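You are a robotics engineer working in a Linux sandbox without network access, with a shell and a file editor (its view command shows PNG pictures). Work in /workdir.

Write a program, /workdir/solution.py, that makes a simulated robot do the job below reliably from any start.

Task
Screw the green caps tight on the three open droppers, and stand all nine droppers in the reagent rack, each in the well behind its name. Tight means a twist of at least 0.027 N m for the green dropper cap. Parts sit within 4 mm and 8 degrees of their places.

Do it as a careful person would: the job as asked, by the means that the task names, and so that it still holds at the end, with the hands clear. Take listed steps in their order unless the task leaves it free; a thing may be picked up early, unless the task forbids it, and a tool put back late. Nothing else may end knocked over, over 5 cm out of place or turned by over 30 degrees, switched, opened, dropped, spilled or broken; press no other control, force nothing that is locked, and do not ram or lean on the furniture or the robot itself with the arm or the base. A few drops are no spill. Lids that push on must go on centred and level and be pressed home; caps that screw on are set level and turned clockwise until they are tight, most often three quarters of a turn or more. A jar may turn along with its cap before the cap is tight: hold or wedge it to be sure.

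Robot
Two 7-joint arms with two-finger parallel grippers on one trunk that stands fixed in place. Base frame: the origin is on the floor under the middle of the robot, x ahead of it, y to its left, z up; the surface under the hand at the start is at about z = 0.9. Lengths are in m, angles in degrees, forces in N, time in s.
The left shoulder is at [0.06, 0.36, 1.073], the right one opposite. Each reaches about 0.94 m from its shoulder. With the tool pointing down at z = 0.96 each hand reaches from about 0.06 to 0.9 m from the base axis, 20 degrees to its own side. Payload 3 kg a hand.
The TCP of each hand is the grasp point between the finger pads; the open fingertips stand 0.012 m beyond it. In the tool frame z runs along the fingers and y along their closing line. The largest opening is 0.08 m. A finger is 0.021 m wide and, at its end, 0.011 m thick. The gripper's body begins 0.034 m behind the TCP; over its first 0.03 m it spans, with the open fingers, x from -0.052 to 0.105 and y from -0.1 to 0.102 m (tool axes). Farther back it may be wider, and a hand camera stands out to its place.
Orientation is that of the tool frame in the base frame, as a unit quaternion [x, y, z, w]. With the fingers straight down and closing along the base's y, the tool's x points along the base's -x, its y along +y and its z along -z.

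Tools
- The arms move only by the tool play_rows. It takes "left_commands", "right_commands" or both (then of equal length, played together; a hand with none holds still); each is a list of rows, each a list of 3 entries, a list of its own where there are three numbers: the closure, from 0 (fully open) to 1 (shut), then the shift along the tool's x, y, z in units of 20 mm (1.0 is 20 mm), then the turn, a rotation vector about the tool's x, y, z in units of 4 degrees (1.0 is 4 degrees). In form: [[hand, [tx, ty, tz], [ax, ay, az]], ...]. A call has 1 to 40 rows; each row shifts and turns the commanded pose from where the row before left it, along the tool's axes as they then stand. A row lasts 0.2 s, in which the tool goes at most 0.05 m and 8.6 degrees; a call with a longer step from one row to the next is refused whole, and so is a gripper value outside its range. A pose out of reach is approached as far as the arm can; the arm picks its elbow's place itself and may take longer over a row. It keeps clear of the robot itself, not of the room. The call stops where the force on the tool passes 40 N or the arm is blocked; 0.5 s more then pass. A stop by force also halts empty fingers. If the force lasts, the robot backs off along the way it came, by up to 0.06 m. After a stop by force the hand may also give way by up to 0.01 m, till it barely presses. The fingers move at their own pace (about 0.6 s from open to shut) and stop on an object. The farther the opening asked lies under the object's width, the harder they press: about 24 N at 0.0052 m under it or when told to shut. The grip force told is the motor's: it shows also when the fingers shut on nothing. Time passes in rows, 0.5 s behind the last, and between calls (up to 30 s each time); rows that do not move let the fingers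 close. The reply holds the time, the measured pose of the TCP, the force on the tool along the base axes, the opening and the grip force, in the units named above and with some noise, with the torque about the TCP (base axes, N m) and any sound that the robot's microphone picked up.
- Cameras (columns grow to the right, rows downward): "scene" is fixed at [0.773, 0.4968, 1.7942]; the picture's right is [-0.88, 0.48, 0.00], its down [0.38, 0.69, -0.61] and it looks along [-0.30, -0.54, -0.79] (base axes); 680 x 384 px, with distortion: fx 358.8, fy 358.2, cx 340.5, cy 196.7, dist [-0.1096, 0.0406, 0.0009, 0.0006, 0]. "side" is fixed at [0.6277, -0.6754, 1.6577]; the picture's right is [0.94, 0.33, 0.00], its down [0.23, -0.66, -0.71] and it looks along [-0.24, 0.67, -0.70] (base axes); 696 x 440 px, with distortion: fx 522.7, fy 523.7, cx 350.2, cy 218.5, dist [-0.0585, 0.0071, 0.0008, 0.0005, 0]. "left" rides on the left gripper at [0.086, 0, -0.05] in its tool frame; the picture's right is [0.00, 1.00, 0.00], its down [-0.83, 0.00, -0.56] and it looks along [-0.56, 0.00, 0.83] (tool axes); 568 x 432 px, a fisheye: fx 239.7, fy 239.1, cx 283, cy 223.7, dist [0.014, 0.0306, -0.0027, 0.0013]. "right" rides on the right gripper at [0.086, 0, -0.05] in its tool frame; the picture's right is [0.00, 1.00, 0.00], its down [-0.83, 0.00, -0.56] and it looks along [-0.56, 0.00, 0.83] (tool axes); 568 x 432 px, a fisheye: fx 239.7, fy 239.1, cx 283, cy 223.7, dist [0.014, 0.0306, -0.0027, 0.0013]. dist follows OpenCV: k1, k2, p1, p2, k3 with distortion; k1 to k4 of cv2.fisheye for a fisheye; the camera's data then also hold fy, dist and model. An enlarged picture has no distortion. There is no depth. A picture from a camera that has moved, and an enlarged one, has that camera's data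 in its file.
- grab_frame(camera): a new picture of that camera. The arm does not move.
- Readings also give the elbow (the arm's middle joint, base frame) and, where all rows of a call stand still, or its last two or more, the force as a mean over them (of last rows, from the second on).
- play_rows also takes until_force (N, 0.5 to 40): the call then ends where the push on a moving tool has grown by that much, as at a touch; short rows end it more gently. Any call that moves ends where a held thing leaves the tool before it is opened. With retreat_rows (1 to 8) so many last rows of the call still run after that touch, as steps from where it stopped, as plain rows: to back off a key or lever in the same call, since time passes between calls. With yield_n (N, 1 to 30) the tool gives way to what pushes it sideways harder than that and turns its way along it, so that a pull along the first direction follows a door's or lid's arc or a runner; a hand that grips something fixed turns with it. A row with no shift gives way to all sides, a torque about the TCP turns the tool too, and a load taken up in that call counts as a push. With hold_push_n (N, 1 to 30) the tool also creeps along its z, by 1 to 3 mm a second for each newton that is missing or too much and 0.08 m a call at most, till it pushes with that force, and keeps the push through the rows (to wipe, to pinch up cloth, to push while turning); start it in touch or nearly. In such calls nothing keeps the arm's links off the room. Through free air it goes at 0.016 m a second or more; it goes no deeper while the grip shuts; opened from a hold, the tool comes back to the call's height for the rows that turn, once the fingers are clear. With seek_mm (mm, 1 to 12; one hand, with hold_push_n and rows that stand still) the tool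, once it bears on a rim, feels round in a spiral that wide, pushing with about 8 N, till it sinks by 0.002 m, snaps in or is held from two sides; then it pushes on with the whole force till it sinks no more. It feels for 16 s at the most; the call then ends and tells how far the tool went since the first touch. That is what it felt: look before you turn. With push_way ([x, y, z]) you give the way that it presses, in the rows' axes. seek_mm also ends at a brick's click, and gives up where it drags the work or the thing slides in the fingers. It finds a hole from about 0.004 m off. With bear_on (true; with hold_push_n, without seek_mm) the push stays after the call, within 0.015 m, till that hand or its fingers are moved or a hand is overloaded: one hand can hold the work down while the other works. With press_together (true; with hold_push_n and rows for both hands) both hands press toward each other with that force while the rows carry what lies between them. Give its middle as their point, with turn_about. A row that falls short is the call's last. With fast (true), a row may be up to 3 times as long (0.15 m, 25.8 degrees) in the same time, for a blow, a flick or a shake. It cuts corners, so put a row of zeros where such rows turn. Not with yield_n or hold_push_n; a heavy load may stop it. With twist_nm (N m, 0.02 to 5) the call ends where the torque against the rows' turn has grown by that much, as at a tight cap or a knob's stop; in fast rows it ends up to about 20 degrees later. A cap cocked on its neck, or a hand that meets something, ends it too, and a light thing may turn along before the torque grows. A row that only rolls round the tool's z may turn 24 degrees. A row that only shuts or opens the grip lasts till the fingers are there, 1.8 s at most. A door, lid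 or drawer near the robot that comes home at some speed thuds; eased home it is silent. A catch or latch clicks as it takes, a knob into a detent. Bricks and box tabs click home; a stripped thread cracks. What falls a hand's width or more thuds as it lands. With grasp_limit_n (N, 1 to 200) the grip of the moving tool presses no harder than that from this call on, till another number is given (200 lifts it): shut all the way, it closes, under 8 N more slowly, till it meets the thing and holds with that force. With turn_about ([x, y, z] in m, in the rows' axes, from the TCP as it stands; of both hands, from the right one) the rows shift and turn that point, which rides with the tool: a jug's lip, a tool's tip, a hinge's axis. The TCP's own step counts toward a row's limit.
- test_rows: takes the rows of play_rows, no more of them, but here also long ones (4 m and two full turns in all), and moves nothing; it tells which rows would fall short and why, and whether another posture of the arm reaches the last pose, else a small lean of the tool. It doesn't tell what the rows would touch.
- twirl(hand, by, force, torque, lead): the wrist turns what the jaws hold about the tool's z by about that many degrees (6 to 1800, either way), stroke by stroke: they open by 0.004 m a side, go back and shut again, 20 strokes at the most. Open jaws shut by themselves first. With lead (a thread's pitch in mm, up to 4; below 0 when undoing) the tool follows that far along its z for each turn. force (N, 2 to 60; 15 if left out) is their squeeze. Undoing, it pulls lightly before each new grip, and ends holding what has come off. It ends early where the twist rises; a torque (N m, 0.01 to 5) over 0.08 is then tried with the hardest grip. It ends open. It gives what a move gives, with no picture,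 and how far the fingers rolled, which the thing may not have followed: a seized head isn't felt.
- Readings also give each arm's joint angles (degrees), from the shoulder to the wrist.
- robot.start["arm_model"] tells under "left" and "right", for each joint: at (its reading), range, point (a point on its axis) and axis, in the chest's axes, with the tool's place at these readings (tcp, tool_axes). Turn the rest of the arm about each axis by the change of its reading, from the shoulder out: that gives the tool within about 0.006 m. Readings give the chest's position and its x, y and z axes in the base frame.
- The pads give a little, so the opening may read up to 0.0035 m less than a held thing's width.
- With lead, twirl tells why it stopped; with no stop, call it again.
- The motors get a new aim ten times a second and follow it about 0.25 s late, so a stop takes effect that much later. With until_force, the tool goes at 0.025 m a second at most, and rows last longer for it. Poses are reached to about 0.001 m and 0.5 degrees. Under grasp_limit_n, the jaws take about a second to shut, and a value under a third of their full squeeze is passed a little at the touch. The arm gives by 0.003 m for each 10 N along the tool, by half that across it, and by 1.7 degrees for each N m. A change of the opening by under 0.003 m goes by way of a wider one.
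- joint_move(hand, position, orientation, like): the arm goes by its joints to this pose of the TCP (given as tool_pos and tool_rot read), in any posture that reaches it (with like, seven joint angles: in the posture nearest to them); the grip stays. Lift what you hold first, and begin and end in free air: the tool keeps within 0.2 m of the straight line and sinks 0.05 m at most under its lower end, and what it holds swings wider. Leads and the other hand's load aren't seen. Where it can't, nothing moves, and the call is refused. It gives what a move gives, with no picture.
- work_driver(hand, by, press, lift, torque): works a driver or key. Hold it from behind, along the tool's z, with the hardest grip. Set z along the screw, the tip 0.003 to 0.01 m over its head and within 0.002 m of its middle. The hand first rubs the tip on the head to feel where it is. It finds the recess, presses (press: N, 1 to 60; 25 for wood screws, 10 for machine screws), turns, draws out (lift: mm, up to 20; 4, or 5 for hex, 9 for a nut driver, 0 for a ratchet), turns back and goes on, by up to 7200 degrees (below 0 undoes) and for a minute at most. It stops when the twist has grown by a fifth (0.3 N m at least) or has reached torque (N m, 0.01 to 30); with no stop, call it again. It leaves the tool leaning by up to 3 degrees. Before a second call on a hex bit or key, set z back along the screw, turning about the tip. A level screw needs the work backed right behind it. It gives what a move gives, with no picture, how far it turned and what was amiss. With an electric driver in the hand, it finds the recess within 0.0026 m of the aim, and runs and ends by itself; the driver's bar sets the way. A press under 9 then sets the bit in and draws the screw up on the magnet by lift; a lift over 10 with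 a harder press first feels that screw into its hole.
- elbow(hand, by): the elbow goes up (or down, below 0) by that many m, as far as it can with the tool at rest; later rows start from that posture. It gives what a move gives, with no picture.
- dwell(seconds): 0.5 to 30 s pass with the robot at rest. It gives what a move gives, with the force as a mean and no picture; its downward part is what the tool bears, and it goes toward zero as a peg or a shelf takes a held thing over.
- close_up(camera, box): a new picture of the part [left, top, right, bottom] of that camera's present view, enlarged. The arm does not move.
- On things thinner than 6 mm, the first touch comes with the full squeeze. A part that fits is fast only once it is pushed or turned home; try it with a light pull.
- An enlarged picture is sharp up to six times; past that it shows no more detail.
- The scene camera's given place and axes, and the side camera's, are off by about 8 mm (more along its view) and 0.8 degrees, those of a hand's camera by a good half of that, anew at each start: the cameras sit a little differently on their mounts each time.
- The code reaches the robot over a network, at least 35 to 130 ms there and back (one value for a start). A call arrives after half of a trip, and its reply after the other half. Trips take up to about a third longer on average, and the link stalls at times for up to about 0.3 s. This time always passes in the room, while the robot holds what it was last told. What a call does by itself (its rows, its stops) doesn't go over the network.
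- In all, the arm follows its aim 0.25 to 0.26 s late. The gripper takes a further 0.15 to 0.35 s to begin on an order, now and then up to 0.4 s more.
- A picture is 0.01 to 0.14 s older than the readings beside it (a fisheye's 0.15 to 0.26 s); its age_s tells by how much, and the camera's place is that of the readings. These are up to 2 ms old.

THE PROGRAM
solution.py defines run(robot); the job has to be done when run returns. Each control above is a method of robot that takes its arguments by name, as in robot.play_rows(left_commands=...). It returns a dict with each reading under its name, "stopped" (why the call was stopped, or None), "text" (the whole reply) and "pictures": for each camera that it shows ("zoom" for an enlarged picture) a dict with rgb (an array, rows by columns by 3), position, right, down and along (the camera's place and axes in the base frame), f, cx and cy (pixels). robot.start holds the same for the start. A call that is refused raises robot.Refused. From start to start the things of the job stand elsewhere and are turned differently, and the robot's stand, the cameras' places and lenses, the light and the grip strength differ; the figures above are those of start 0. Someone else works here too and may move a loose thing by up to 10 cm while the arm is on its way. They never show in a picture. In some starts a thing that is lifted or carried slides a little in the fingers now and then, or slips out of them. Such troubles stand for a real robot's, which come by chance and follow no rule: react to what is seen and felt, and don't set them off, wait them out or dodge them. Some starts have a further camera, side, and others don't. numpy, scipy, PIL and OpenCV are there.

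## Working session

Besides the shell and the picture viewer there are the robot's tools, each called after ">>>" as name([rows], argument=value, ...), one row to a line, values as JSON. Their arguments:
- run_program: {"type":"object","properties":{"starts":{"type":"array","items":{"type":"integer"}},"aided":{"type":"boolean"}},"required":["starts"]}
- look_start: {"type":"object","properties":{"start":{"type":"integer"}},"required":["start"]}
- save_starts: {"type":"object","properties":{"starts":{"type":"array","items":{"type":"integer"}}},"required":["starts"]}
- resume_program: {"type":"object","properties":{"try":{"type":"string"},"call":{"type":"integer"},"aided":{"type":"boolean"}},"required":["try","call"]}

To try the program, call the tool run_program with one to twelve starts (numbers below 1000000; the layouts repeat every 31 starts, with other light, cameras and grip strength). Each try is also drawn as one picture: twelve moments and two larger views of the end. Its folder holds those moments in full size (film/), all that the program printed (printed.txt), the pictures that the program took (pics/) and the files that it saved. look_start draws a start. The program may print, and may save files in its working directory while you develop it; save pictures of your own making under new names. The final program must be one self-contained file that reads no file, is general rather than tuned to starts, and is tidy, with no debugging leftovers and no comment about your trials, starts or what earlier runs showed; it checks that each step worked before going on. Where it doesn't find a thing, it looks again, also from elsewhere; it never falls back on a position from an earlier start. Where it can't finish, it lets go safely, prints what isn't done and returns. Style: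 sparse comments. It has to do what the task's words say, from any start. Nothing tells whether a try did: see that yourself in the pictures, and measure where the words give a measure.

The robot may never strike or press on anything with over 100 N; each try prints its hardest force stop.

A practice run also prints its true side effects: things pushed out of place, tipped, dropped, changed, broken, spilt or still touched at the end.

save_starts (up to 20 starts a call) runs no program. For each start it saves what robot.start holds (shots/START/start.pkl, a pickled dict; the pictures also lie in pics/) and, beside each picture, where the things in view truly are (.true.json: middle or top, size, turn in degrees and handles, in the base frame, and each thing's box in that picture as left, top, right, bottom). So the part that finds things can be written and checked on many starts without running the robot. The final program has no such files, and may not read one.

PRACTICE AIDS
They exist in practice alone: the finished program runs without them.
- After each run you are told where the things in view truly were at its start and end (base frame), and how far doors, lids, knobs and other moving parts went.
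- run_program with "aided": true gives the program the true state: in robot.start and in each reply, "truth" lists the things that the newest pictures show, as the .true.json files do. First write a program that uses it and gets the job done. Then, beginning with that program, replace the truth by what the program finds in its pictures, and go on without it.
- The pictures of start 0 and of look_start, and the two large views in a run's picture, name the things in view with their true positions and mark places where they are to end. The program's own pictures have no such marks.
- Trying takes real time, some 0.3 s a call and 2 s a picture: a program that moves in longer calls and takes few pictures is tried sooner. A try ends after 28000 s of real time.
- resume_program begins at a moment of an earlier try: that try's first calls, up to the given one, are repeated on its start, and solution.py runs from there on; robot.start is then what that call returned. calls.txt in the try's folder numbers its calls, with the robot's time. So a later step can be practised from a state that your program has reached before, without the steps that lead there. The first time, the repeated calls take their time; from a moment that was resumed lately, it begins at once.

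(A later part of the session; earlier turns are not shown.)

```bash
cd /workdir; cat src/p4*.py src/p5*.py
```

```text
NAMES = {'THIOSULFATE': 'green', 'ALKALINITY DYE': 'green', 'ACID TITRANT': 'green',
         'DPD BUFFER': 'yellow', 'DPD DYE': 'yellow', 'PHENOL RED': 'red',
         'CALCIUM BUFFER': 'blue', 'CALCIUM DYE': 'blue', 'EDTA TITRANT': 'blue'}
HUES = {'green': (-0.68, 0.74, -0.06), 'yellow': (0.47, 0.34, -0.81),
        'blue': (-0.68, -0.04, 0.73), 'red': (0.82, -0.39, -0.42)}
BODY_RADIUS, CAP_RADIUS, RIM_HEIGHT = 0.0135, 0.0106, 0.0583
BODY = [('side', BODY_RADIUS, 0.008, BODY_RADIUS, 0.038), ('side', 0.012, 0.040, 0.012, 0.048),
        ('ring', BODY_RADIUS, 0.0411), ('ring', BODY_RADIUS, 0.0078)]
NECK = [('side', 0.0079, 0.059, 0.0079, 0.065), ('side', 0.0033, 0.0735, 0.0024, 0.0785),
        ('ring', 0.008, 0.0599), ('top', 0.008, 0.066), ('top', 0.002, 0.0802)]
LETTER_WIDTHS = {'I': 12, 'M': 56, 'E': 32, 'F': 31, 'L': 32, 'T': 37, 'A': 46, 'Y': 46, ' ': 12}


def cap_shape(rim):
    return [('side', CAP_RADIUS, rim + 0.002, CAP_RADIUS, rim + 0.024),
            ('ring' if rim else 'foot', CAP_RADIUS, rim + 0.0003), ('top', 0.0103, rim + 0.0263)]


def directions(*elevations):
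    """Unit vectors about 15 degrees apart."""
    return np.vstack([lifted(across * heading(np.linspace(0, 360, int(24 * across) + 1, endpoint=False)).T, up)
                      for across, up in heading(np.array(elevations)).T])


def poses_through(points, height, axes):
    """Bases and axes of all poses that have `height` at one of the points."""
    return (points[:, None] - height * axes).reshape(-1, 3), np.tile(axes, (len(points), 1))


def chroma(tones):
    return tones @ np.float32(np.eye(3) - 1 / 3)


def has_hue(tones, colour, least=0.3):
    along = tones @ np.float32(HUES[colour])
    return (along > least) & (along > 0.95 * length(chroma(tones)))


def lettering(text, width, height=None):
    """The text as it would be printed, dark on light."""
    parts = []
    for letter in text:
        canvas = np.zeros((120, 120), np.uint8)
        cv2.putText(canvas, '-' if letter == ' ' else letter, (10, 100), cv2.FONT_HERSHEY_SIMPLEX, 3, 255, 9)
        x, y, w, h = cv2.boundingRect(canvas)
        glyph = cv2.resize(canvas[y:y + h, x:x + w], (LETTER_WIDTHS.get(letter, 42), 81)) * (letter != ' ')
        parts.append(np.pad(glyph, ((0, 0), (2 if letter in 'AYT' else 7 if letter == 'I' else 5,) * 2)))
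    line = np.hstack(parts)[:, 4:-4].astype(np.float32)
    line = cv2.resize(line, (width, height or round(width * 81 / line.shape[1])), interpolation=cv2.INTER_AREA)
    return -band_pass(np.pad(line, 12), 1.0, 5)[10:-10, 10:-10]


def likeness(rgb, prints):
    image = band_pass(np.log(grey(rgb) + 10), 0.7, 5)
    return max(cv2.matchTemplate(image, print_, cv2.TM_CCOEFF_NORMED).max() for print_ in prints)


class Thing:
    """A loose 'cap', an 'open' dropper or a 'capped' one; `axis` points from its foot to its top."""
    # shape, height, radius, height of the grip, radius there
    KINDS = {'cap': (cap_shape(0), 0.027, CAP_RADIUS, 0.023, CAP_RADIUS),
             'open': (BODY + NECK, 0.081, BODY_RADIUS, 0.071, 0.007),
             'capped': (BODY + cap_shape(RIM_HEIGHT), 0.085, BODY_RADIUS, 0.075, CAP_RADIUS)}

    def __init__(self, kind, colour, base, axis=UP):
        self.colour, self.base, self.axis = colour, base, axis
        self.name, self.side, self.tight, self.score = None, 0.0, colour != 'green', 0.0
        self.become(kind)

    def become(self, kind):
        self.kind = kind
        self.shape, self.height, self.radius, self.grip_height, self.grip_radius = self.KINDS[kind]

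    def __str__(self):
        noun = 'cap' if self.kind == 'cap' else f'{self.kind} dropper'
        return f'{(self.name or self.colour).lower()} {noun} at ({self.middle[0]:.3f}, {self.middle[1]:.3f})'

    @property
    def plumb(self):
        return abs(self.axis[2]) > 0.99

    @property
    def standing(self):
        return self.axis[2] > 0.99

    @property
    def middle(self):
        return self.point(self.height / 2)

    def point(self, height):
        return self.base + height * self.axis

    def rims(self):
        """Points round its foot and round its top."""
        across = unit(np.cross(self.axis, [0.6, 0.8, 0] if self.plumb else UP))
        ring = self.radius * heading(np.arange(0, 360, 45)).T @ [across, np.cross(self.axis, across)]
        return np.vstack([self.base + ring, self.point(self.height) + ring])

    def distance(self, xy):
        """From its axis, as seen from above."""
        span = self.height * self.axis[:2]
        share = np.clip((xy - self.base[:2]) @ span / (span @ span + 1e-9), 0, 1)
        return length(xy - self.base[:2] - share[..., None] * span)

    def locate(self, views, within=0.005):
        self.base, self.axis, self.score = fit(views, self.shape, self.base, self.axis, [(within, 0, 0), (0, within, 0)],
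                                               [] if self.plumb else [0.17 * UP], self.height / 2)

    def try_poses(self, views, bases, axes):
        scores = match(views, self.shape, bases, axes, 0.003)
        self.base, self.axis, self.score = bases[np.argmax(scores)], axes[np.argmax(scores)], scores.max()

    def tones(self, view, points):
        return np.log(view.sample(view.rgb, points) + 8.0) - np.median(np.log(view.rgb[::4, ::4] + 8.0), (0, 1))

    def coloured(self, view):
        """How much of the cap's place shows the cap's colour."""
        return has_hue(self.tones(view, self.point(self.height - 0.0135) + 0.0047 * lattice((1, 1, 1))), self.colour).mean()

    def hollow(self, view):
        """How unevenly lit the end of a cap looks that faces the view; its closed top is even."""
        rim = self.rims().reshape(2, -1, 3)[int((view.eye - self.middle) @ self.axis > 0)]
        disc = rim.mean(0) + np.multiply.outer((0.2, 0.5, 0.8), rim - rim.mean(0))
        return np.ptp(np.percentile(self.tones(view, disc)[..., 1], (10, 90)))

    def flip(self):
        self.base, self.axis = self.point(self.height), -self.axis

    def surface(self, heights, azimuths):
        rings = BODY_RADIUS * heading(azimuths).T
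        return self.base + lifted(np.broadcast_to(rings, (len(heights),) + rings.shape), heights[:, None])

    def read(self, view, names):
        """The name that the label shows to this view, if it is beyond doubt."""
        facing = bearing(view.eye - self.base)
        label = view.sample(view.rgb, self.surface(np.arange(0.0365, 0.0245, -0.00015), facing + np.arange(-85, 85, 0.637)))
        scores = sorted((likeness(label, [lettering(name, width) for width in (134, 137, 140, 143)]), name) for name in names)
        print('DBG read', [(round(float(s), 2), n) for s, n in scores])
        return scores[-1][1] if scores[-1][0] > max([0.55] + [score + 0.17 for score, _ in scores[:-1]]) else None

    def label_side(self, views):
        """The azimuth of the label's coloured band, and how well that fits the views."""
        azimuths = np.arange(0, 360, 4.0)
        marks, weights = np.zeros(len(azimuths)), np.zeros(len(azimuths))
        for view in views:
            weight = np.maximum(heading(azimuths).T @ unit((view.eye - self.base)[:2]) - 0.4, 0)
            band, paper = (np.log(view.sample(view.rgb, self.surface(np.array(heights), azimuths)) + 8.0)
                           for heights in ((0.0352, 0.0372, 0.0392), (0.009, 0.014, 0.028)))
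            tint = chroma(band.mean(0) - paper.mean(0)) @ np.float32(HUES[self.colour])
            marks += weight * np.clip(tint, 0, 0.25)
            weights += weight
        marks /= weights + 0.2
        within = abs(wrap(azimuths - azimuths[:, None])) < 70
        fits = ndimage.gaussian_filter1d(within @ marks / within.sum(1) - ~within @ marks / (~within).sum(1), 3, mode='wrap')
        return azimuths[np.argmax(fits)], fits.max()


class Rack:
    """The rack's own x points from the names to their wells."""
    TOP, FLOOR, SIZE = 0.93, 0.907, np.array([0.132, 0.292])
    WELLS = np.array([(0.042, 0.057 * (2 - k)) for k in range(5)] + [(-0.020, 0.057 * (1.5 - k)) for k in range(4)])
    LABEL, LABEL_SIZE = np.array([-0.0323, 0]), np.array([0.0194, 0.0526])

    def __init__(self, centre, angle):
        self.centre, self.angle = centre, angle
        self.names = None

    def points(self, local, turn=0.0):
        angle = self.angle + turn
        return lifted(self.centre + local @ np.array([heading(angle), heading(angle + 90)]), self.TOP)

    def covers(self, xy, margin):
        local = (xy - self.centre) @ np.array([heading(self.angle), heading(self.angle + 90)]).T
        return (abs(local) < self.SIZE / 2 + margin).all(-1)

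    def bears(self, bases, axes):
        """In which poses a dropper rests on the rack or the counter without being inside them."""
        points = bases + np.multiply.outer((0.0, 0.04, 0.08), axes)
        bottoms = points[..., 2] - 0.012 * length(axes[:, :2])
        tops = np.where(self.covers(points[..., :2], 0), self.TOP, TABLE)
        in_well = length(points[..., None, :2] - self.points(self.WELLS)[:, :2]).min(-1) < 0.01
        floors = np.where(in_well & (axes[:, 2] > 0.7), self.FLOOR, tops)
        return ((bottoms - floors).min(0) > -0.004) & ((bottoms - tops).min(0) < 0.006)

    def register(self, views, step, reach, turns):
        """Moves the rack onto its white labels in the pictures; tells how well they match."""
        local = grid(-self.SIZE / 2 - reach, self.SIZE / 2 + reach, step)
        edge = round(reach / step)
        offsets = local[edge:-edge, edge:-edge, None] - self.WELLS - self.LABEL
        model = np.clip((self.LABEL_SIZE / 2 - abs(offsets)) / step + 0.5, 0, 1).prod(-1).sum(-1).astype(np.float32)
        scores = []
        for turn in turns:
            points = self.points(local, turn)
            plans = [np.where(view.shows(points), view.sample(view.rgb, points).min(-1), np.nan) for view in views]
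            plan = median(np.array(plans, np.float32))
            low, high = np.nanpercentile(plan, (35, 92)) if np.isfinite(plan).any() else (0, 0)
            plan = np.nan_to_num(np.clip((plan - low) / (high - low + 1) * 2 - 0.5, 0, 1), nan=0.2).astype(np.float32)
            scores.append(cv2.matchTemplate(band_pass(plan, 1, 5), band_pass(model, 1, 5), cv2.TM_CCOEFF_NORMED))
        scores = np.array(scores)
        index, *shift = peak_offset(scores, summit(scores))
        self.angle += np.interp(index, np.arange(len(turns)), turns)
        self.centre = self.points((np.array(shift) - edge) * step)[:2]
        return scores.max()

    def well(self, name):
        return self.points(self.WELLS[self.names.index(name)])

    def read(self, view, index):
        """How well each name matches the label before this well."""
        local = self.WELLS[index] + self.LABEL - grid((-0.0115, -0.028), (0.0115, 0.028), 0.0003)
        label = view.sample(view.rgb, self.points(local))
        scores = []
        for name in NAMES:
            words = name.split()
            lines = [label] if len(words) == 1 else [label[:45], label[-45:]]
            sizes = [[(min(round(len(word) * height * aspect), 160), height) for height in (13, 15, 17, 19)
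                      for aspect in (0.88, 0.94, 1.0, 1.06, 1.12)] for word in words]
            scores.append(np.mean([likeness(line, [lettering(word, *size) for size in options])
                                   for line, word, options in zip(lines, words, sizes)]))
        return scores


CELL = 0.002
CELLS = grid(*AREA, CELL)


def local_mean(image, weights, sigma):
    def smooth(part):
        small = cv2.resize(part.astype(np.float32), None, fx=0.25, fy=0.25, interpolation=cv2.INTER_AREA)
        return cv2.resize(blur(small, sigma / 4), part.shape[1::-1])
    return smooth(np.nan_to_num(image) * weights[..., None]) / (smooth(weights)[..., None] + 1e-4)


def median(stack):
    """The median along the first axis of all that isn't NaN."""
    count = (~np.isnan(stack)).sum(0, keepdims=True)
    ordered = np.sort(stack, 0)
    return sum(np.take_along_axis(ordered, k, 0)[0] for k in ((count - 1) // 2, count // 2)) / 2


def cell_of(xy):
    index = np.clip(np.round((np.asarray(xy)[..., :2] - AREA[0]) / CELL), 0, np.array(CELLS.shape[:2]) - 1).astype(int)
    return index[..., 0], index[..., 1]


def peaks(image, least, apart):
    tops = (image == ndimage.maximum_filter(image, int(2 * apart / CELL) + 1)) & (image > least)
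    labels, count = ndimage.label(tops, np.ones((3, 3)))
    return [AREA[0] + CELL * np.array(c) for c in ndimage.center_of_mass(tops, labels, range(1, count + 1))]


def large(mask, area):
    labels = ndimage.label(mask)[0]
    return mask & (np.bincount(labels.ravel())[labels] * CELL ** 2 > area)


def distance_to(mask):
    return ndimage.distance_transform_edt(~mask) * CELL if mask.any() else np.ones(mask.shape)


class Survey:
    """What many views tell together: where the counter is bare, and what stands on it."""

    def __init__(self, views):
        self.views = views
        ground = lifted(CELLS, TABLE)
        self.seen = np.array([view.shows(ground) & (length(CELLS - view.eye[:2]) < 0.55) for view in views])
        self.tones = np.array([blur(np.log(view.sample(blur(view.rgb, 0.5), ground) + 8), 0.8) for view in views])
        self.tones[~self.seen] = np.nan
        for tones, seen in zip(self.tones, self.seen):
            tones -= np.median(tones[seen][::7], 0)
        for _ in range(2):
            plan = median(self.tones)
            for tones, seen in zip(self.tones, self.seen):
                tones -= np.median((tones - plan)[seen][::7], 0)
                tones -= local_mean(tones - plan, abs(tones - plan).max(-1) < 0.15, 20)
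        self.plan = plan = np.nan_to_num(median(self.tones))
        change = np.array([blur(np.minimum(abs(c.mean(-1)) + 2 * abs(chroma(c)).max(-1), 0.4), 0.7)
                           for c in np.nan_to_num(self.tones - plan)])
        count = self.seen.sum(0)
        flat = (((change < 0.07) & self.seen).sum(0) > 0.35 * count) & (count >= 3) & (abs(chroma(plan)).max(-1) < 0.12)
        light = (plan - local_mean(plan, flat & (abs(plan.mean(-1)) < 0.25), 40)).mean(-1)
        self.paper = ndimage.binary_fill_holes(large(flat & (light > 0.25), 0.01))
        self.ground = flat & (light > -0.45) & ((light < 0.16) | (distance_to(self.paper) < 0.007))
        self.ground = ndimage.binary_opening(self.ground, iterations=2)
        self.filled = np.where(self.ground, np.clip((change - 0.05) / 0.1, 0, 1), 1)
        self.hues = {colour: has_hue(np.nan_to_num(self.tones), colour) for colour in HUES}
        self.dark = distance_to(large(ndimage.binary_opening(light < -0.5, iterations=3), 0.002)) < 0.01
        self.dark = ndimage.binary_fill_holes(self.dark)
        self.broad = large(distance_to(distance_to(self.ground) > 0.026) < 0.028, 0.012)
        self.telling = self.seen & ~self.broad
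        self.taken = np.zeros_like(self.broad)

    def count(self, marks, z):
        """Sums what the views have marked on the counter along their rays through the level z."""
        total = 0
        for view, mark in zip(self.views, marks):
            scale = (view.eye[2] - TABLE) / (view.eye[2] - z)
            i, j = (view.eye[:2] - AREA[0]) / CELL * (1 - scale)
            total = total + cv2.warpAffine(mark.astype(np.float32), np.array([[scale, 0, j], [0, scale, i]]),
                                           mark.shape[1::-1], flags=cv2.INTER_LINEAR | cv2.WARP_INVERSE_MAP)
        return total

    def hue_share(self, colour, z):
        return self.count(self.hues[colour], z) / np.maximum(self.count(self.seen, z), 3)

    def solid_share(self, z):
        rays = self.count(self.telling, z)
        return (self.count(self.filled * self.telling, z) + 0.69 * np.maximum(3 - rays, 0)) / np.maximum(rays, 3)

    def explain(self, thing):
        """Rays that meet a known thing tell nothing of others."""
        self.taken |= thing.distance(CELLS) < 0.02
        for view, telling in zip(self.views, self.telling):
            ball = thing.radius * 1.25 * unit(np.indices((3, 3, 2)).reshape(3, -1).T - [1, 1, 0.5])
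            points = np.vstack([thing.point(height) + ball for height in (0.004, thing.height - 0.006)])
            shadow = view.eye + (points - view.eye) * (view.eye[2] - TABLE) / (view.eye[2] - points[:, 2:])
            corners = cv2.convexHull(((shadow[:, :2] - AREA[0]) / CELL)[:, ::-1].round().astype(np.int32))
            cv2.fillConvexPoly(telling.view(np.uint8), corners, 0)

    def nearest(self, point, count):
        views = [view for view in self.views if view.shows(point + np.outer([-0.04, 0.04], UP)).all()]
        return sorted(views, key=lambda view: length(view.eye - point))[:count]

    def heights(self):
        levels = np.arange(TABLE + 0.005, 1.09, 0.005)
        sums = np.cumsum([self.solid_share(z) - 0.68 for z in levels], 0)
        heights = np.where((sums.max(0) > 0.3) | self.broad, levels[sums.argmax(0)], TABLE)
        heights[self.taken] = TABLE
        # Low fringes round the known things are their shadows.
        sure = large((heights > TABLE) & (distance_to(self.taken) > np.where(heights > 0.955, 0.012, 0.03)), 0.0002)
        heights[distance_to(sure) > 0.012] = TABLE
        # Even colour stops the rays without being tall: so the sponge, dark things and the floor beyond the edge.
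        sponge = large(ndimage.binary_opening(self.plan @ np.float32([-0.3, 1, -0.7]) > 0.3, iterations=6), 0.002)
        heights = np.where(distance_to(sponge) < 0.045, np.minimum(heights, 0.936), heights)
        tall = (heights > 1.04) & (distance_to(self.dark) > 0.015) & (CELLS[..., 0] > AREA[0][0] + 0.13)
        tall = ndimage.binary_opening(tall, iterations=4)
        return np.where(distance_to(tall) < 0.008, heights, np.minimum(heights, 0.996))

    def rack(self):
        blue = ndimage.binary_closing(self.hue_share('blue', Rack.TOP) > 0.4, iterations=8)
        labels, count = ndimage.label(large(blue, 0.012))
        best, best_score = None, 0.35
        for label in range(1, count + 1):
            centre, sides, angle = cv2.minAreaRect(CELLS[labels == label].astype(np.float32))
            views = self.nearest(at(centre, Rack.TOP), 3)
            for flip in (0, 180) if views else ():
                rack = Rack(np.array(centre), angle + 90 * (sides[0] > sides[1]) + flip)
                score = rack.register(views, 0.002, 0.04, np.arange(-10, 11, 2))
                if score > best_score:
                    best, best_score = rack, score
                    rack.register(views, 0.001, 0.005, np.arange(-2, 2.1, 0.5))
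        return best

    def floor(self, xy):
        return at(xy, TABLE + 0.001 * self.paper[cell_of(xy)])

    def standing(self, kind, colour, marks, least):
        """Things of this kind fitted to the peaks of the marks."""
        for xy in peaks(marks, least, 0.015):
            thing = Thing(kind, colour, self.floor(xy))
            views = self.nearest(thing.point(0.04), 6)
            if len(views) > 2:
                thing.locate(views)
                thing.score *= marks[cell_of(xy)]
                yield thing

    def capped_droppers(self, colour):
        marks = blur(self.hue_share(colour, 0.972), 2) * ~self.broad
        return [thing for thing in self.standing('capped', colour, marks, 0.6) if thing.score > 0.4]

    def caps(self):
        found = []
        for xy in peaks(blur(self.hue_share('green', 0.912), 2) * ~self.taken, 0.6, 0.015):
            views = self.nearest(at(xy, 0.93), 8)
            if len(views) > 1:
                upright, lying = Thing('cap', 'green', self.floor(xy)), Thing('cap', 'green', None)
                upright.locate(views)
                middles = self.floor(xy) + CAP_RADIUS * UP + 0.003 * lattice((1, 1, 0))
                lying.try_poses(views, *poses_through(middles, 0.0135, directions(0)[:13]))
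                lying.locate(views, 0.002)
                if np.median([upright.hollow(view) for view in views[:5]]) > 0.35:
                    upright.flip()
                found.append(max(upright, lying, key=lambda thing: thing.score))
        return [thing for thing in found if thing.score > 0.45]

    def open_droppers(self):
        body = blur(np.mean([self.solid_share(z) for z in (0.92, 0.935, 0.95, 0.96)], 0), 2.5)
        above = blur(self.solid_share(0.99), 4)
        found = list(self.standing('open', 'green', body * ~(self.broad | self.dark | self.taken), 0.75))
        for thing in found:
            around = body[cell_of(thing.base[:2] + 0.026 * heading(np.arange(0, 360, 10)).T)]
            band = thing.label_side(self.nearest(thing.point(0.04), 12))[1]
            thing.score += (2 * min(band, 0.05) - 0.4 * max(above[cell_of(thing.base)] - 0.4, 0)
                            - 0.5 * max(np.median(around) - 0.5, 0))
        return [thing for thing in found if thing.score > 0.35]

    def solid_body(self, thing):
        points = [thing.point(height) for height in (0.01, 0.025, 0.04)]
        return np.mean([blur(self.solid_share(point[2]), 1.5)[cell_of(point)] for point in points])

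    def fallen_open(self, free):
        """Open droppers that lie in the free area."""
        solid = blur(self.solid_share(TABLE + BODY_RADIUS) * free, 1.5)
        found = []
        for xy in peaks(blur(solid, 4) * ~(self.taken | self.broad), 0.8, 0.025):
            thing, views = Thing('open', 'green', None), self.nearest(at(xy, 0.93), 6)
            bases, axes = poses_through(self.floor(xy) + BODY_RADIUS * UP + 0.003 * lattice((5, 5, 0)), 0.028, directions(0))
            filled = np.mean([solid[cell_of(bases + height * axes + side * np.cross(axes, UP))] for height, side in
                              ((0.004, -0.008), (0.004, 0.008), (0.042, -0.008), (0.042, 0.008), (0.055, 0), (0.064, 0))], 0)
            if len(views) > 2:
                thing.try_poses(views, bases[filled > filled.max() - 0.1], axes[filled > filled.max() - 0.1])
                thing.locate(views, 0.002)
                thing.score += filled.max() - 0.85
                print('DBG fallen', thing, round(filled.max(), 2), round(thing.score, 2), round(bearing(thing.axis)))
                found.append(thing)
        return [thing for thing in found if thing.score > 0.28]

    def strays(self, colour, rack, free):
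        """Capped droppers in the free area in any pose: lying, leaning, on the rack or in a well."""
        marked = self.hues[colour]
        if colour == 'blue':
            # The caps are of a stronger blue than the rack's top, and lighter than its shady parts.
            top = np.median(self.plan[rack.covers(CELLS, 0) & has_hue(self.plan, colour)], 0)
            tones = np.nan_to_num(self.tones)
            marked = has_hue(tones, colour, top @ HUES[colour] + 0.08) & (tones[..., 2] > top[2] - 0.15)
        levels = np.arange(0.912, 1.005, 0.005)
        marks = np.array([blur(self.count(marked, z) / np.maximum(self.count(self.seen, z), 3), 2.5) for z in levels])
        found = []
        for xy in peaks(marks.max(0) * free, 0.5, 0.015):
            column = marks[(slice(None), *cell_of(xy))]
            cap = at(xy, np.median(levels[column > column.max() - 0.05]))
            thing, views = Thing('capped', colour, None), self.nearest(cap, 6)
            bases, axes = poses_through(cap + lattice((1, 1, 2)) * [0.003, 0.003, 0.004], 0.0715, directions(*range(-30, 91, 15)))
            resting = rack.bears(bases, axes)
            if len(views) > 2 and resting.any():
                thing.try_poses(views, bases[resting], axes[resting])
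                self.refine(thing, views, rack)
                print('DBG stray', thing, round(column.max(), 2), round(thing.score, 2), round(self.solid_body(thing), 2), thing.middle[2].round(3), thing.axis.round(2), rack.bears(thing.base[None], thing.axis[None])) if thing.score > 0.45 else 0
                if thing.score > 0.45 and self.solid_body(thing) > 0.6 and rack.bears(thing.base[None], thing.axis[None]).all():
                    thing.score *= column.max() * (0.85 if 0.1 < abs(thing.axis[2]) < 0.99 else 1)
                    found.append(thing)
        return [thing for thing in found if thing.score > 0.3]

    def refine(self, thing, views, rack):
        """Finds the exact pose of a dropper; one that is about upright or level rests on what is under it."""
        for _ in range(2):
            across = unit(np.cross(thing.axis, UP + [0.001, 0, 0]))
            for tilt in (across, np.cross(thing.axis, across)):
                thing.base, thing.axis, _ = fit(views, thing.shape, thing.base, thing.axis,
                                                [0.003 * thing.axis, 0.002 * np.cross(tilt, thing.axis)], [0.15 * tilt], 0.05)
        middle, floors = thing.middle, np.array([TABLE, Rack.TOP, Rack.FLOOR] if rack.covers(thing.middle[:2], 0) else [TABLE])
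        if thing.standing:
            thing.base, thing.axis = at(middle, floors[np.argmin(abs(floors - thing.base[2]))]), UP
        elif abs(thing.axis[2]) < 0.08:
            thing.axis = unit(at(thing.axis, 0))
            thing.base = at(middle, max(middle[2], TABLE + BODY_RADIUS)) - thing.height / 2 * thing.axis
        thing.locate(views, 0.002)

    def hole_depth(self, well):
        """How much darker than the rack's top a well looks; nothing like it when a dropper stands there."""
        circle = lifted(heading(np.arange(0, 360, 15)).T, 0.0)
        depths = [np.log(np.median(view.sample(view.rgb[..., 2].copy(), well + 0.0175 * circle)) + 8.0)
                  - np.log(np.percentile(view.sample(view.rgb.max(-1), well + 0.009 * circle), 80) + 8.0)
                  for view in self.nearest(well, 4)]
        return np.median(depths) if depths else 0.0

    def accept(self, candidates, count):
        chosen = []
        for thing in sorted(candidates, key=lambda thing: -thing.score):
            if len(chosen) < count and not self.taken[cell_of(thing.middle)]:
                self.explain(thing)
                chosen.append(thing)
        return chosen

    def things(self, rack, racked, free):
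        """The loose caps and droppers, given the racked ones; fallen ones are sought in the free area."""
        def missing(colour):
            return list(NAMES.values()).count(colour) - sum(thing.colour == colour for thing in racked + droppers)

        droppers, caps = [], []
        for colour in HUES:
            droppers += self.accept(self.capped_droppers(colour), missing(colour))
        if missing('green'):
            caps = self.accept(self.caps(), missing('green'))
            droppers += self.accept(self.open_droppers(), missing('green'))
        for thing in racked + droppers:
            thing.side = thing.label_side(self.nearest(thing.point(0.04), 12))[0]
            free = free & (thing.distance(CELLS) > 0.017)
        for colour in sorted(HUES, key='green'.__eq__):
            if missing(colour):
                fallen = self.strays(colour, rack, free) + (self.fallen_open(free) if colour == 'green' else [])
                droppers += self.accept(fallen, missing(colour))
        capped = [thing.point(0.0715) for thing in droppers if thing.kind == 'capped']
        return droppers + [cap for cap in caps if all(length(cap.middle - point) > 0.012 for point in capped)]
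```

```bash
cd /workdir; cat src/p6*.py src/p7*.py
```

```text
class Trouble(Exception):
    """A step did not work out; the robot makes safe and looks again."""


def attitude(yaw, pitch):
    """Tool axes: the camera lies opposite `yaw`, and the fingers lean toward it by `pitch`."""
    return (Rotation.from_euler('ZY', [yaw, -pitch], degrees=True) * Rotation.from_quat([0, 1, 0, 0])).as_matrix()


def upright_pitch(axis):
    """The tool's pitch at which a held thing stands upright, given its axis in the tool's axes."""
    return np.degrees(np.arctan2(-axis[0], -axis[2]))


@functools.lru_cache(None)
def gripper_points(millimetres):
    """Points that fill the gripper at this opening, in the tool's axes."""
    half = millimetres / 2000
    boxes = [((-0.0105, half, -0.008), (0.0105, half + 0.015, 0.012)),
             ((-0.0105, half, -0.02), (0.0105, half + 0.021, -0.008)),
             ((-0.0105, half, -0.03), (0.0105, half + 0.026, -0.02)),
             ((-0.0105, half, -0.034), (0.0105, half + 0.045, -0.03)),
             ((-0.031, 0, -0.10), (0.031, 0.103, -0.034)), ((-0.053, 0, -0.10), (-0.03, 0.016, -0.045)),
             ((0.074, 0, -0.10), (0.109, 0.022, -0.049)), ((0.03, 0, -0.10), (0.074, 0.022, -0.068)),
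             ((-0.044, 0, -0.2), (0.044, 0.044, -0.10))]
    points = np.vstack([np.stack(np.meshgrid(*[np.linspace(a, b, int((b - a) / 0.014) + 2) for a, b in zip(*box)]), -1)
                        .reshape(-1, 3) for box in boxes])
    return np.vstack([points, points * [1, -1, 1]])


def ease(count):
    steps = np.minimum(np.minimum(np.arange(1, count + 1), np.arange(count, 0, -1)) - 0.5, 2)
    return np.cumsum(steps) / steps.sum()


class Arm:
    REACH, FOLD, WRIST, FLANGE, OPENING = 0.706, 0.22, 0.088, 0.207, 0.08
    BALL = 0.062 * unit(lattice((2, 2, 2)))

    def __init__(self, link, hand):
        self.link, self.hand = link, hand
        self.side = 1 if hand == 'left' else -1
        self.shoulder = np.add(link.reading['chest position'], link.robot.start['arm_model'][hand]['point'][0])
        self.mount = np.zeros(9)
        self.closure = 0.0

    def read(self, name):
        return self.link.reading[f'{self.hand}_{name}']

    @property
    def position(self):
        return np.array(self.read('tool_pos'), float)

    @property
    def axes(self):
        return Rotation.from_quat(self.read('tool_rot')).as_matrix()

    @property
    def yaw(self):
        return bearing(self.axes[:, 1]) - 90

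    @property
    def pitch(self):
        return np.degrees(np.arctan2(self.axes[:2, 2] @ heading(self.yaw), -self.axes[2, 2]))

    @property
    def width(self):
        return self.read('gripper_width')

    def roll(self, position, yaw):
        """The wrist's turn, counted through the range that it has."""
        middle = -45 * self.side
        return middle + wrap(yaw - bearing(position[:2] - self.shoulder[:2]) - middle)

    def yaw_for(self, position, roll):
        return bearing(position[:2] - self.shoulder[:2]) + roll

    def wrist(self, position, axes):
        back = (self.shoulder - position) @ axes
        return position + axes @ at(self.WRIST * unit(back[:2]), -self.FLANGE)

    def bulk(self, position, axes, opening):
        """Points that fill the hand and the wrist."""
        return np.vstack([position + gripper_points(round(1000 * opening)) @ axes.T, self.wrist(position, axes) + self.BALL])

    def slack(self, position, yaw, pitch=0.0):
        """By how many metres the pose is within reach."""
        axes = attitude(yaw, pitch)
        span = length(self.wrist(position, axes) - self.shoulder)
        turns = (bearing((self.shoulder - position) @ axes), self.roll(position, yaw))
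        return min(self.REACH - span, span - self.FOLD, *((150 - abs(wrap(turn + 45 * self.side))) * 0.001 for turn in turns))

    def within_reach(self, position, yaw, pitch):
        """The pose, drawn toward the shoulder by as much as it is too far."""
        excess = max(length(self.wrist(position, attitude(yaw, pitch)) - self.shoulder) - self.REACH, 0)
        return position + 1.1 * excess * unit(at(self.shoulder - position, 0)), yaw, pitch

    def path(self, position, yaw, pitch, shares):
        start, here = self.position, (self.roll(self.position, self.yaw), self.pitch)
        there = (self.roll(position, yaw), pitch)
        for share in shares:
            point = start + share * (position - start)
            roll, lean = np.add(here, share * np.subtract(there, here))
            yield point, attitude(self.yaw_for(point, roll), lean)

    def rows_needed(self, position, yaw, pitch, step, turn):
        swing = abs(self.roll(position, yaw) - self.roll(self.position, self.yaw))
        swing += abs(wrap(self.yaw_for(position, 0) - self.yaw_for(self.position, 0)))
        return max(length(position - self.position) / step, np.hypot(swing, pitch - self.pitch) / turn)

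    def rows(self, poses):
        rows, point, axes = [], self.position, self.axes
        for next_point, next_axes in poses:
            turn = Rotation.from_matrix(axes.T @ next_axes).as_rotvec(degrees=True)
            rows.append(self.row((next_point - point) @ axes, turn))
            point, axes = next_point, next_axes
        return rows

    def row(self, shift=(0, 0, 0), turn=(0, 0, 0)):
        return [self.closure, [float(v) / 0.02 for v in shift], [float(v) / 4 for v in turn]]

    def play(self, rows, **options):
        return self.link.call('play_rows', **{self.hand + '_commands': rows}, **options)

    def shift(self, offset, step=0.02, **options):
        """A straight move that keeps the tool's axes; tells why it was stopped, if it was."""
        count = int(np.clip(np.ceil(length(offset) / step), 1, 39))
        return self.play([self.row(np.asarray(offset) @ self.axes / count)] * count + [self.row()], **options)['stopped']

    def settle(self, position, yaw, pitch, tolerance=0.001):
        """Trims the pose till it is as asked."""
        for _ in range(6):
            miss = length(position - self.position)
            skew = np.hypot(wrap(yaw - self.yaw), np.degrees(Rotation.from_matrix(self.axes.T @ attitude(self.yaw, pitch)).magnitude()))
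            if miss < tolerance and skew < 1.0:
                return
            count = int(max(miss / 0.01, skew / 5)) + 1
            rows = self.rows(self.path(position, yaw, pitch, np.arange(1, count + 1) / count))
            if self.play(rows + [self.row()] * 2)['stopped']:
                break
        print('DBG settle', tolerance, (position - self.position).round(4), round(skew, 2))
        if length(position - self.position) > tolerance + 0.002:
            raise Trouble(f'the {self.hand} hand does not reach its place')

    def lower(self, z, step=0.005, force=3.0):
        """Goes straight down to z; tells whether it met something on the way."""
        return self.position[2] > z and bool(self.shift(UP * (z - self.position[2]), step, until_force=force))

    def open_to(self, width):
        self.closure = float(np.clip(1 - width / self.OPENING, 0, 1))
        self.play([self.row()])

    def view(self):
        return View(self.link.call('grab_frame', camera=self.hand)['pictures'][self.hand], self.mount)

    def eye(self):
        """Where the camera points now, without taking a picture."""
        picture = dict(self.link.robot.start['pictures'][self.hand])
        start = self.link.robot.start
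        turn = self.axes @ Rotation.from_quat(start[self.hand + '_tool_rot']).as_matrix().T
        picture['position'] = self.position + turn @ np.subtract(picture['position'], start[self.hand + '_tool_pos'])
        picture.update({name: turn @ picture[name] for name in ('right', 'down', 'along')})
        return View(picture, self.mount)

    def zoom(self, point, radius):
        """An enlarged picture of a ball round the point."""
        eye = self.eye()
        half = max(eye.focal[0] * radius / length(point - eye.eye), 36)
        size = np.array(eye.rgb.shape[1::-1])
        middle = np.clip(eye.project(point), half, size - half)
        box = [int(v) for v in (*(middle - half), *(middle + half))]
        return View(self.link.call('close_up', camera=self.hand, box=box)['pictures']['zoom'], self.mount)


class Link:
    """The robot's controls and its latest readings."""

    def __init__(self, robot):
        self.robot, self.reading = robot, robot.start
        self.arms = [Arm(self, hand) for hand in HANDS]

    def call(self, name, **arguments):
        try:
            reply = getattr(self.robot, name)(**arguments)
        except self.robot.Refused as refusal:
            raise Trouble(f'{name} was refused: {refusal}') from None
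        if 'left_tool_pos' in reply:
            self.reading = reply
        return reply

    def move(self, goals, step=0.06, turn=15.0):
        """Free moves of one or both arms, {arm: (position, yaw, pitch)}."""
        count = int(np.ceil(max(arm.rows_needed(*goal, step, turn) for arm, goal in goals.items()))) + 2
        rows = {arm.hand + '_commands': arm.rows(arm.path(*goal, ease(count))) + [arm.row()] * 2
                for arm, goal in goals.items()}
        for first in range(0, count, 38):
            last = first + (40 if first + 38 >= count else 38)
            reply = self.call('play_rows', fast=True, **{name: part[first:last] for name, part in rows.items()})
            if reply['stopped']:
                raise Trouble(f'a move was stopped: {reply["stopped"]}')


def spread(heights, radius):
    return cv2.dilate(heights, cv2.getStructuringElement(cv2.MORPH_ELLIPSE, (2 * round(radius / CELL) + 1,) * 2))


def shortfall(ceiling, points):
    """How far the points have to rise to be above the ceiling."""
    return (ceiling[cell_of(points)] - points[:, 2]).max()


class Room:
    """What stands where, and where a hand fits in between."""
    MARGINS = (0.002, 0.004, 0.006, 0.008, 0.012)

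    def __init__(self, survey, rack, things):
        self.rack, self.things = rack, things
        self.clutter = np.where(rack.covers(CELLS, 0.025), TABLE, survey.heights())
        self.clear = ~large(~survey.ground & (distance_to(survey.taken) > 0.03), 0.0004) & (self.clutter == TABLE)
        self.edge = CELLS[np.argmax(self.clear.mean(1) > 0.4), 0, 0]
        self.bare = distance_to(~self.clear | survey.paper)

    def heights(self, without):
        heights = self.clutter.copy()
        for thing in self.things:
            if thing not in without:
                covered = thing.distance(CELLS) < thing.radius + 0.001
                heights[covered] = np.maximum(heights[covered], thing.rims()[:, 2].max())
        return heights

    def ceiling(self, heights, margin):
        """The level above which a point keeps the margin from all things and is clear of the counter and the rack."""
        ground = np.where(self.rack.covers(CELLS, margin), Rack.TOP, TABLE) + 0.001
        heights = spread(heights, margin)
        return np.where(heights > TABLE, np.maximum(heights + margin, ground), ground)

    def sky(self, without):
        """The ceiling for fast moves. Clear things are often taller than they look."""
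        heights = np.maximum(self.heights(without), np.where(self.clutter > 0.94, 0.996, TABLE))
        return np.maximum(self.ceiling(heights, 0.018), np.where(self.rack.covers(CELLS, 0.02), Rack.TOP, TABLE) + 0.018)

    def poses(self, arms, point, opening, without, pitches, yaws=np.arange(-180, 180, 7.5)):
        """The ways (arm, yaw, pitch, margin) in which a hand can come down to the point."""
        heights, sky = self.heights(without), self.sky(without)
        ceilings = [self.ceiling(heights, margin) for margin in self.MARGINS]
        found = []
        for arm, yaw, pitch in itertools.product(arms, yaws, pitches):
            if arm.slack(point, yaw, pitch) > 0.006:
                points = arm.bulk(point, attitude(yaw, pitch), opening)
                cells = cell_of(points)
                kept = sum((ceiling[cells] < points[:, 2]).all() for ceiling in ceilings)
                if kept and arm.slack(point + max(shortfall(sky, points), 0.04) * UP, yaw, pitch) > 0.002:
                    found.append((arm, yaw, pitch, self.MARGINS[kept - 1]))
        return found

    def space(self, without):
        """How far each place is from the next obstacle; what a turning hand would sweep counts as nearer."""
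        heights = self.heights(without)
        return np.minimum(distance_to((heights > 0.92) | self.rack.covers(CELLS, 0)), distance_to(heights > 1.0) - 0.075)
```

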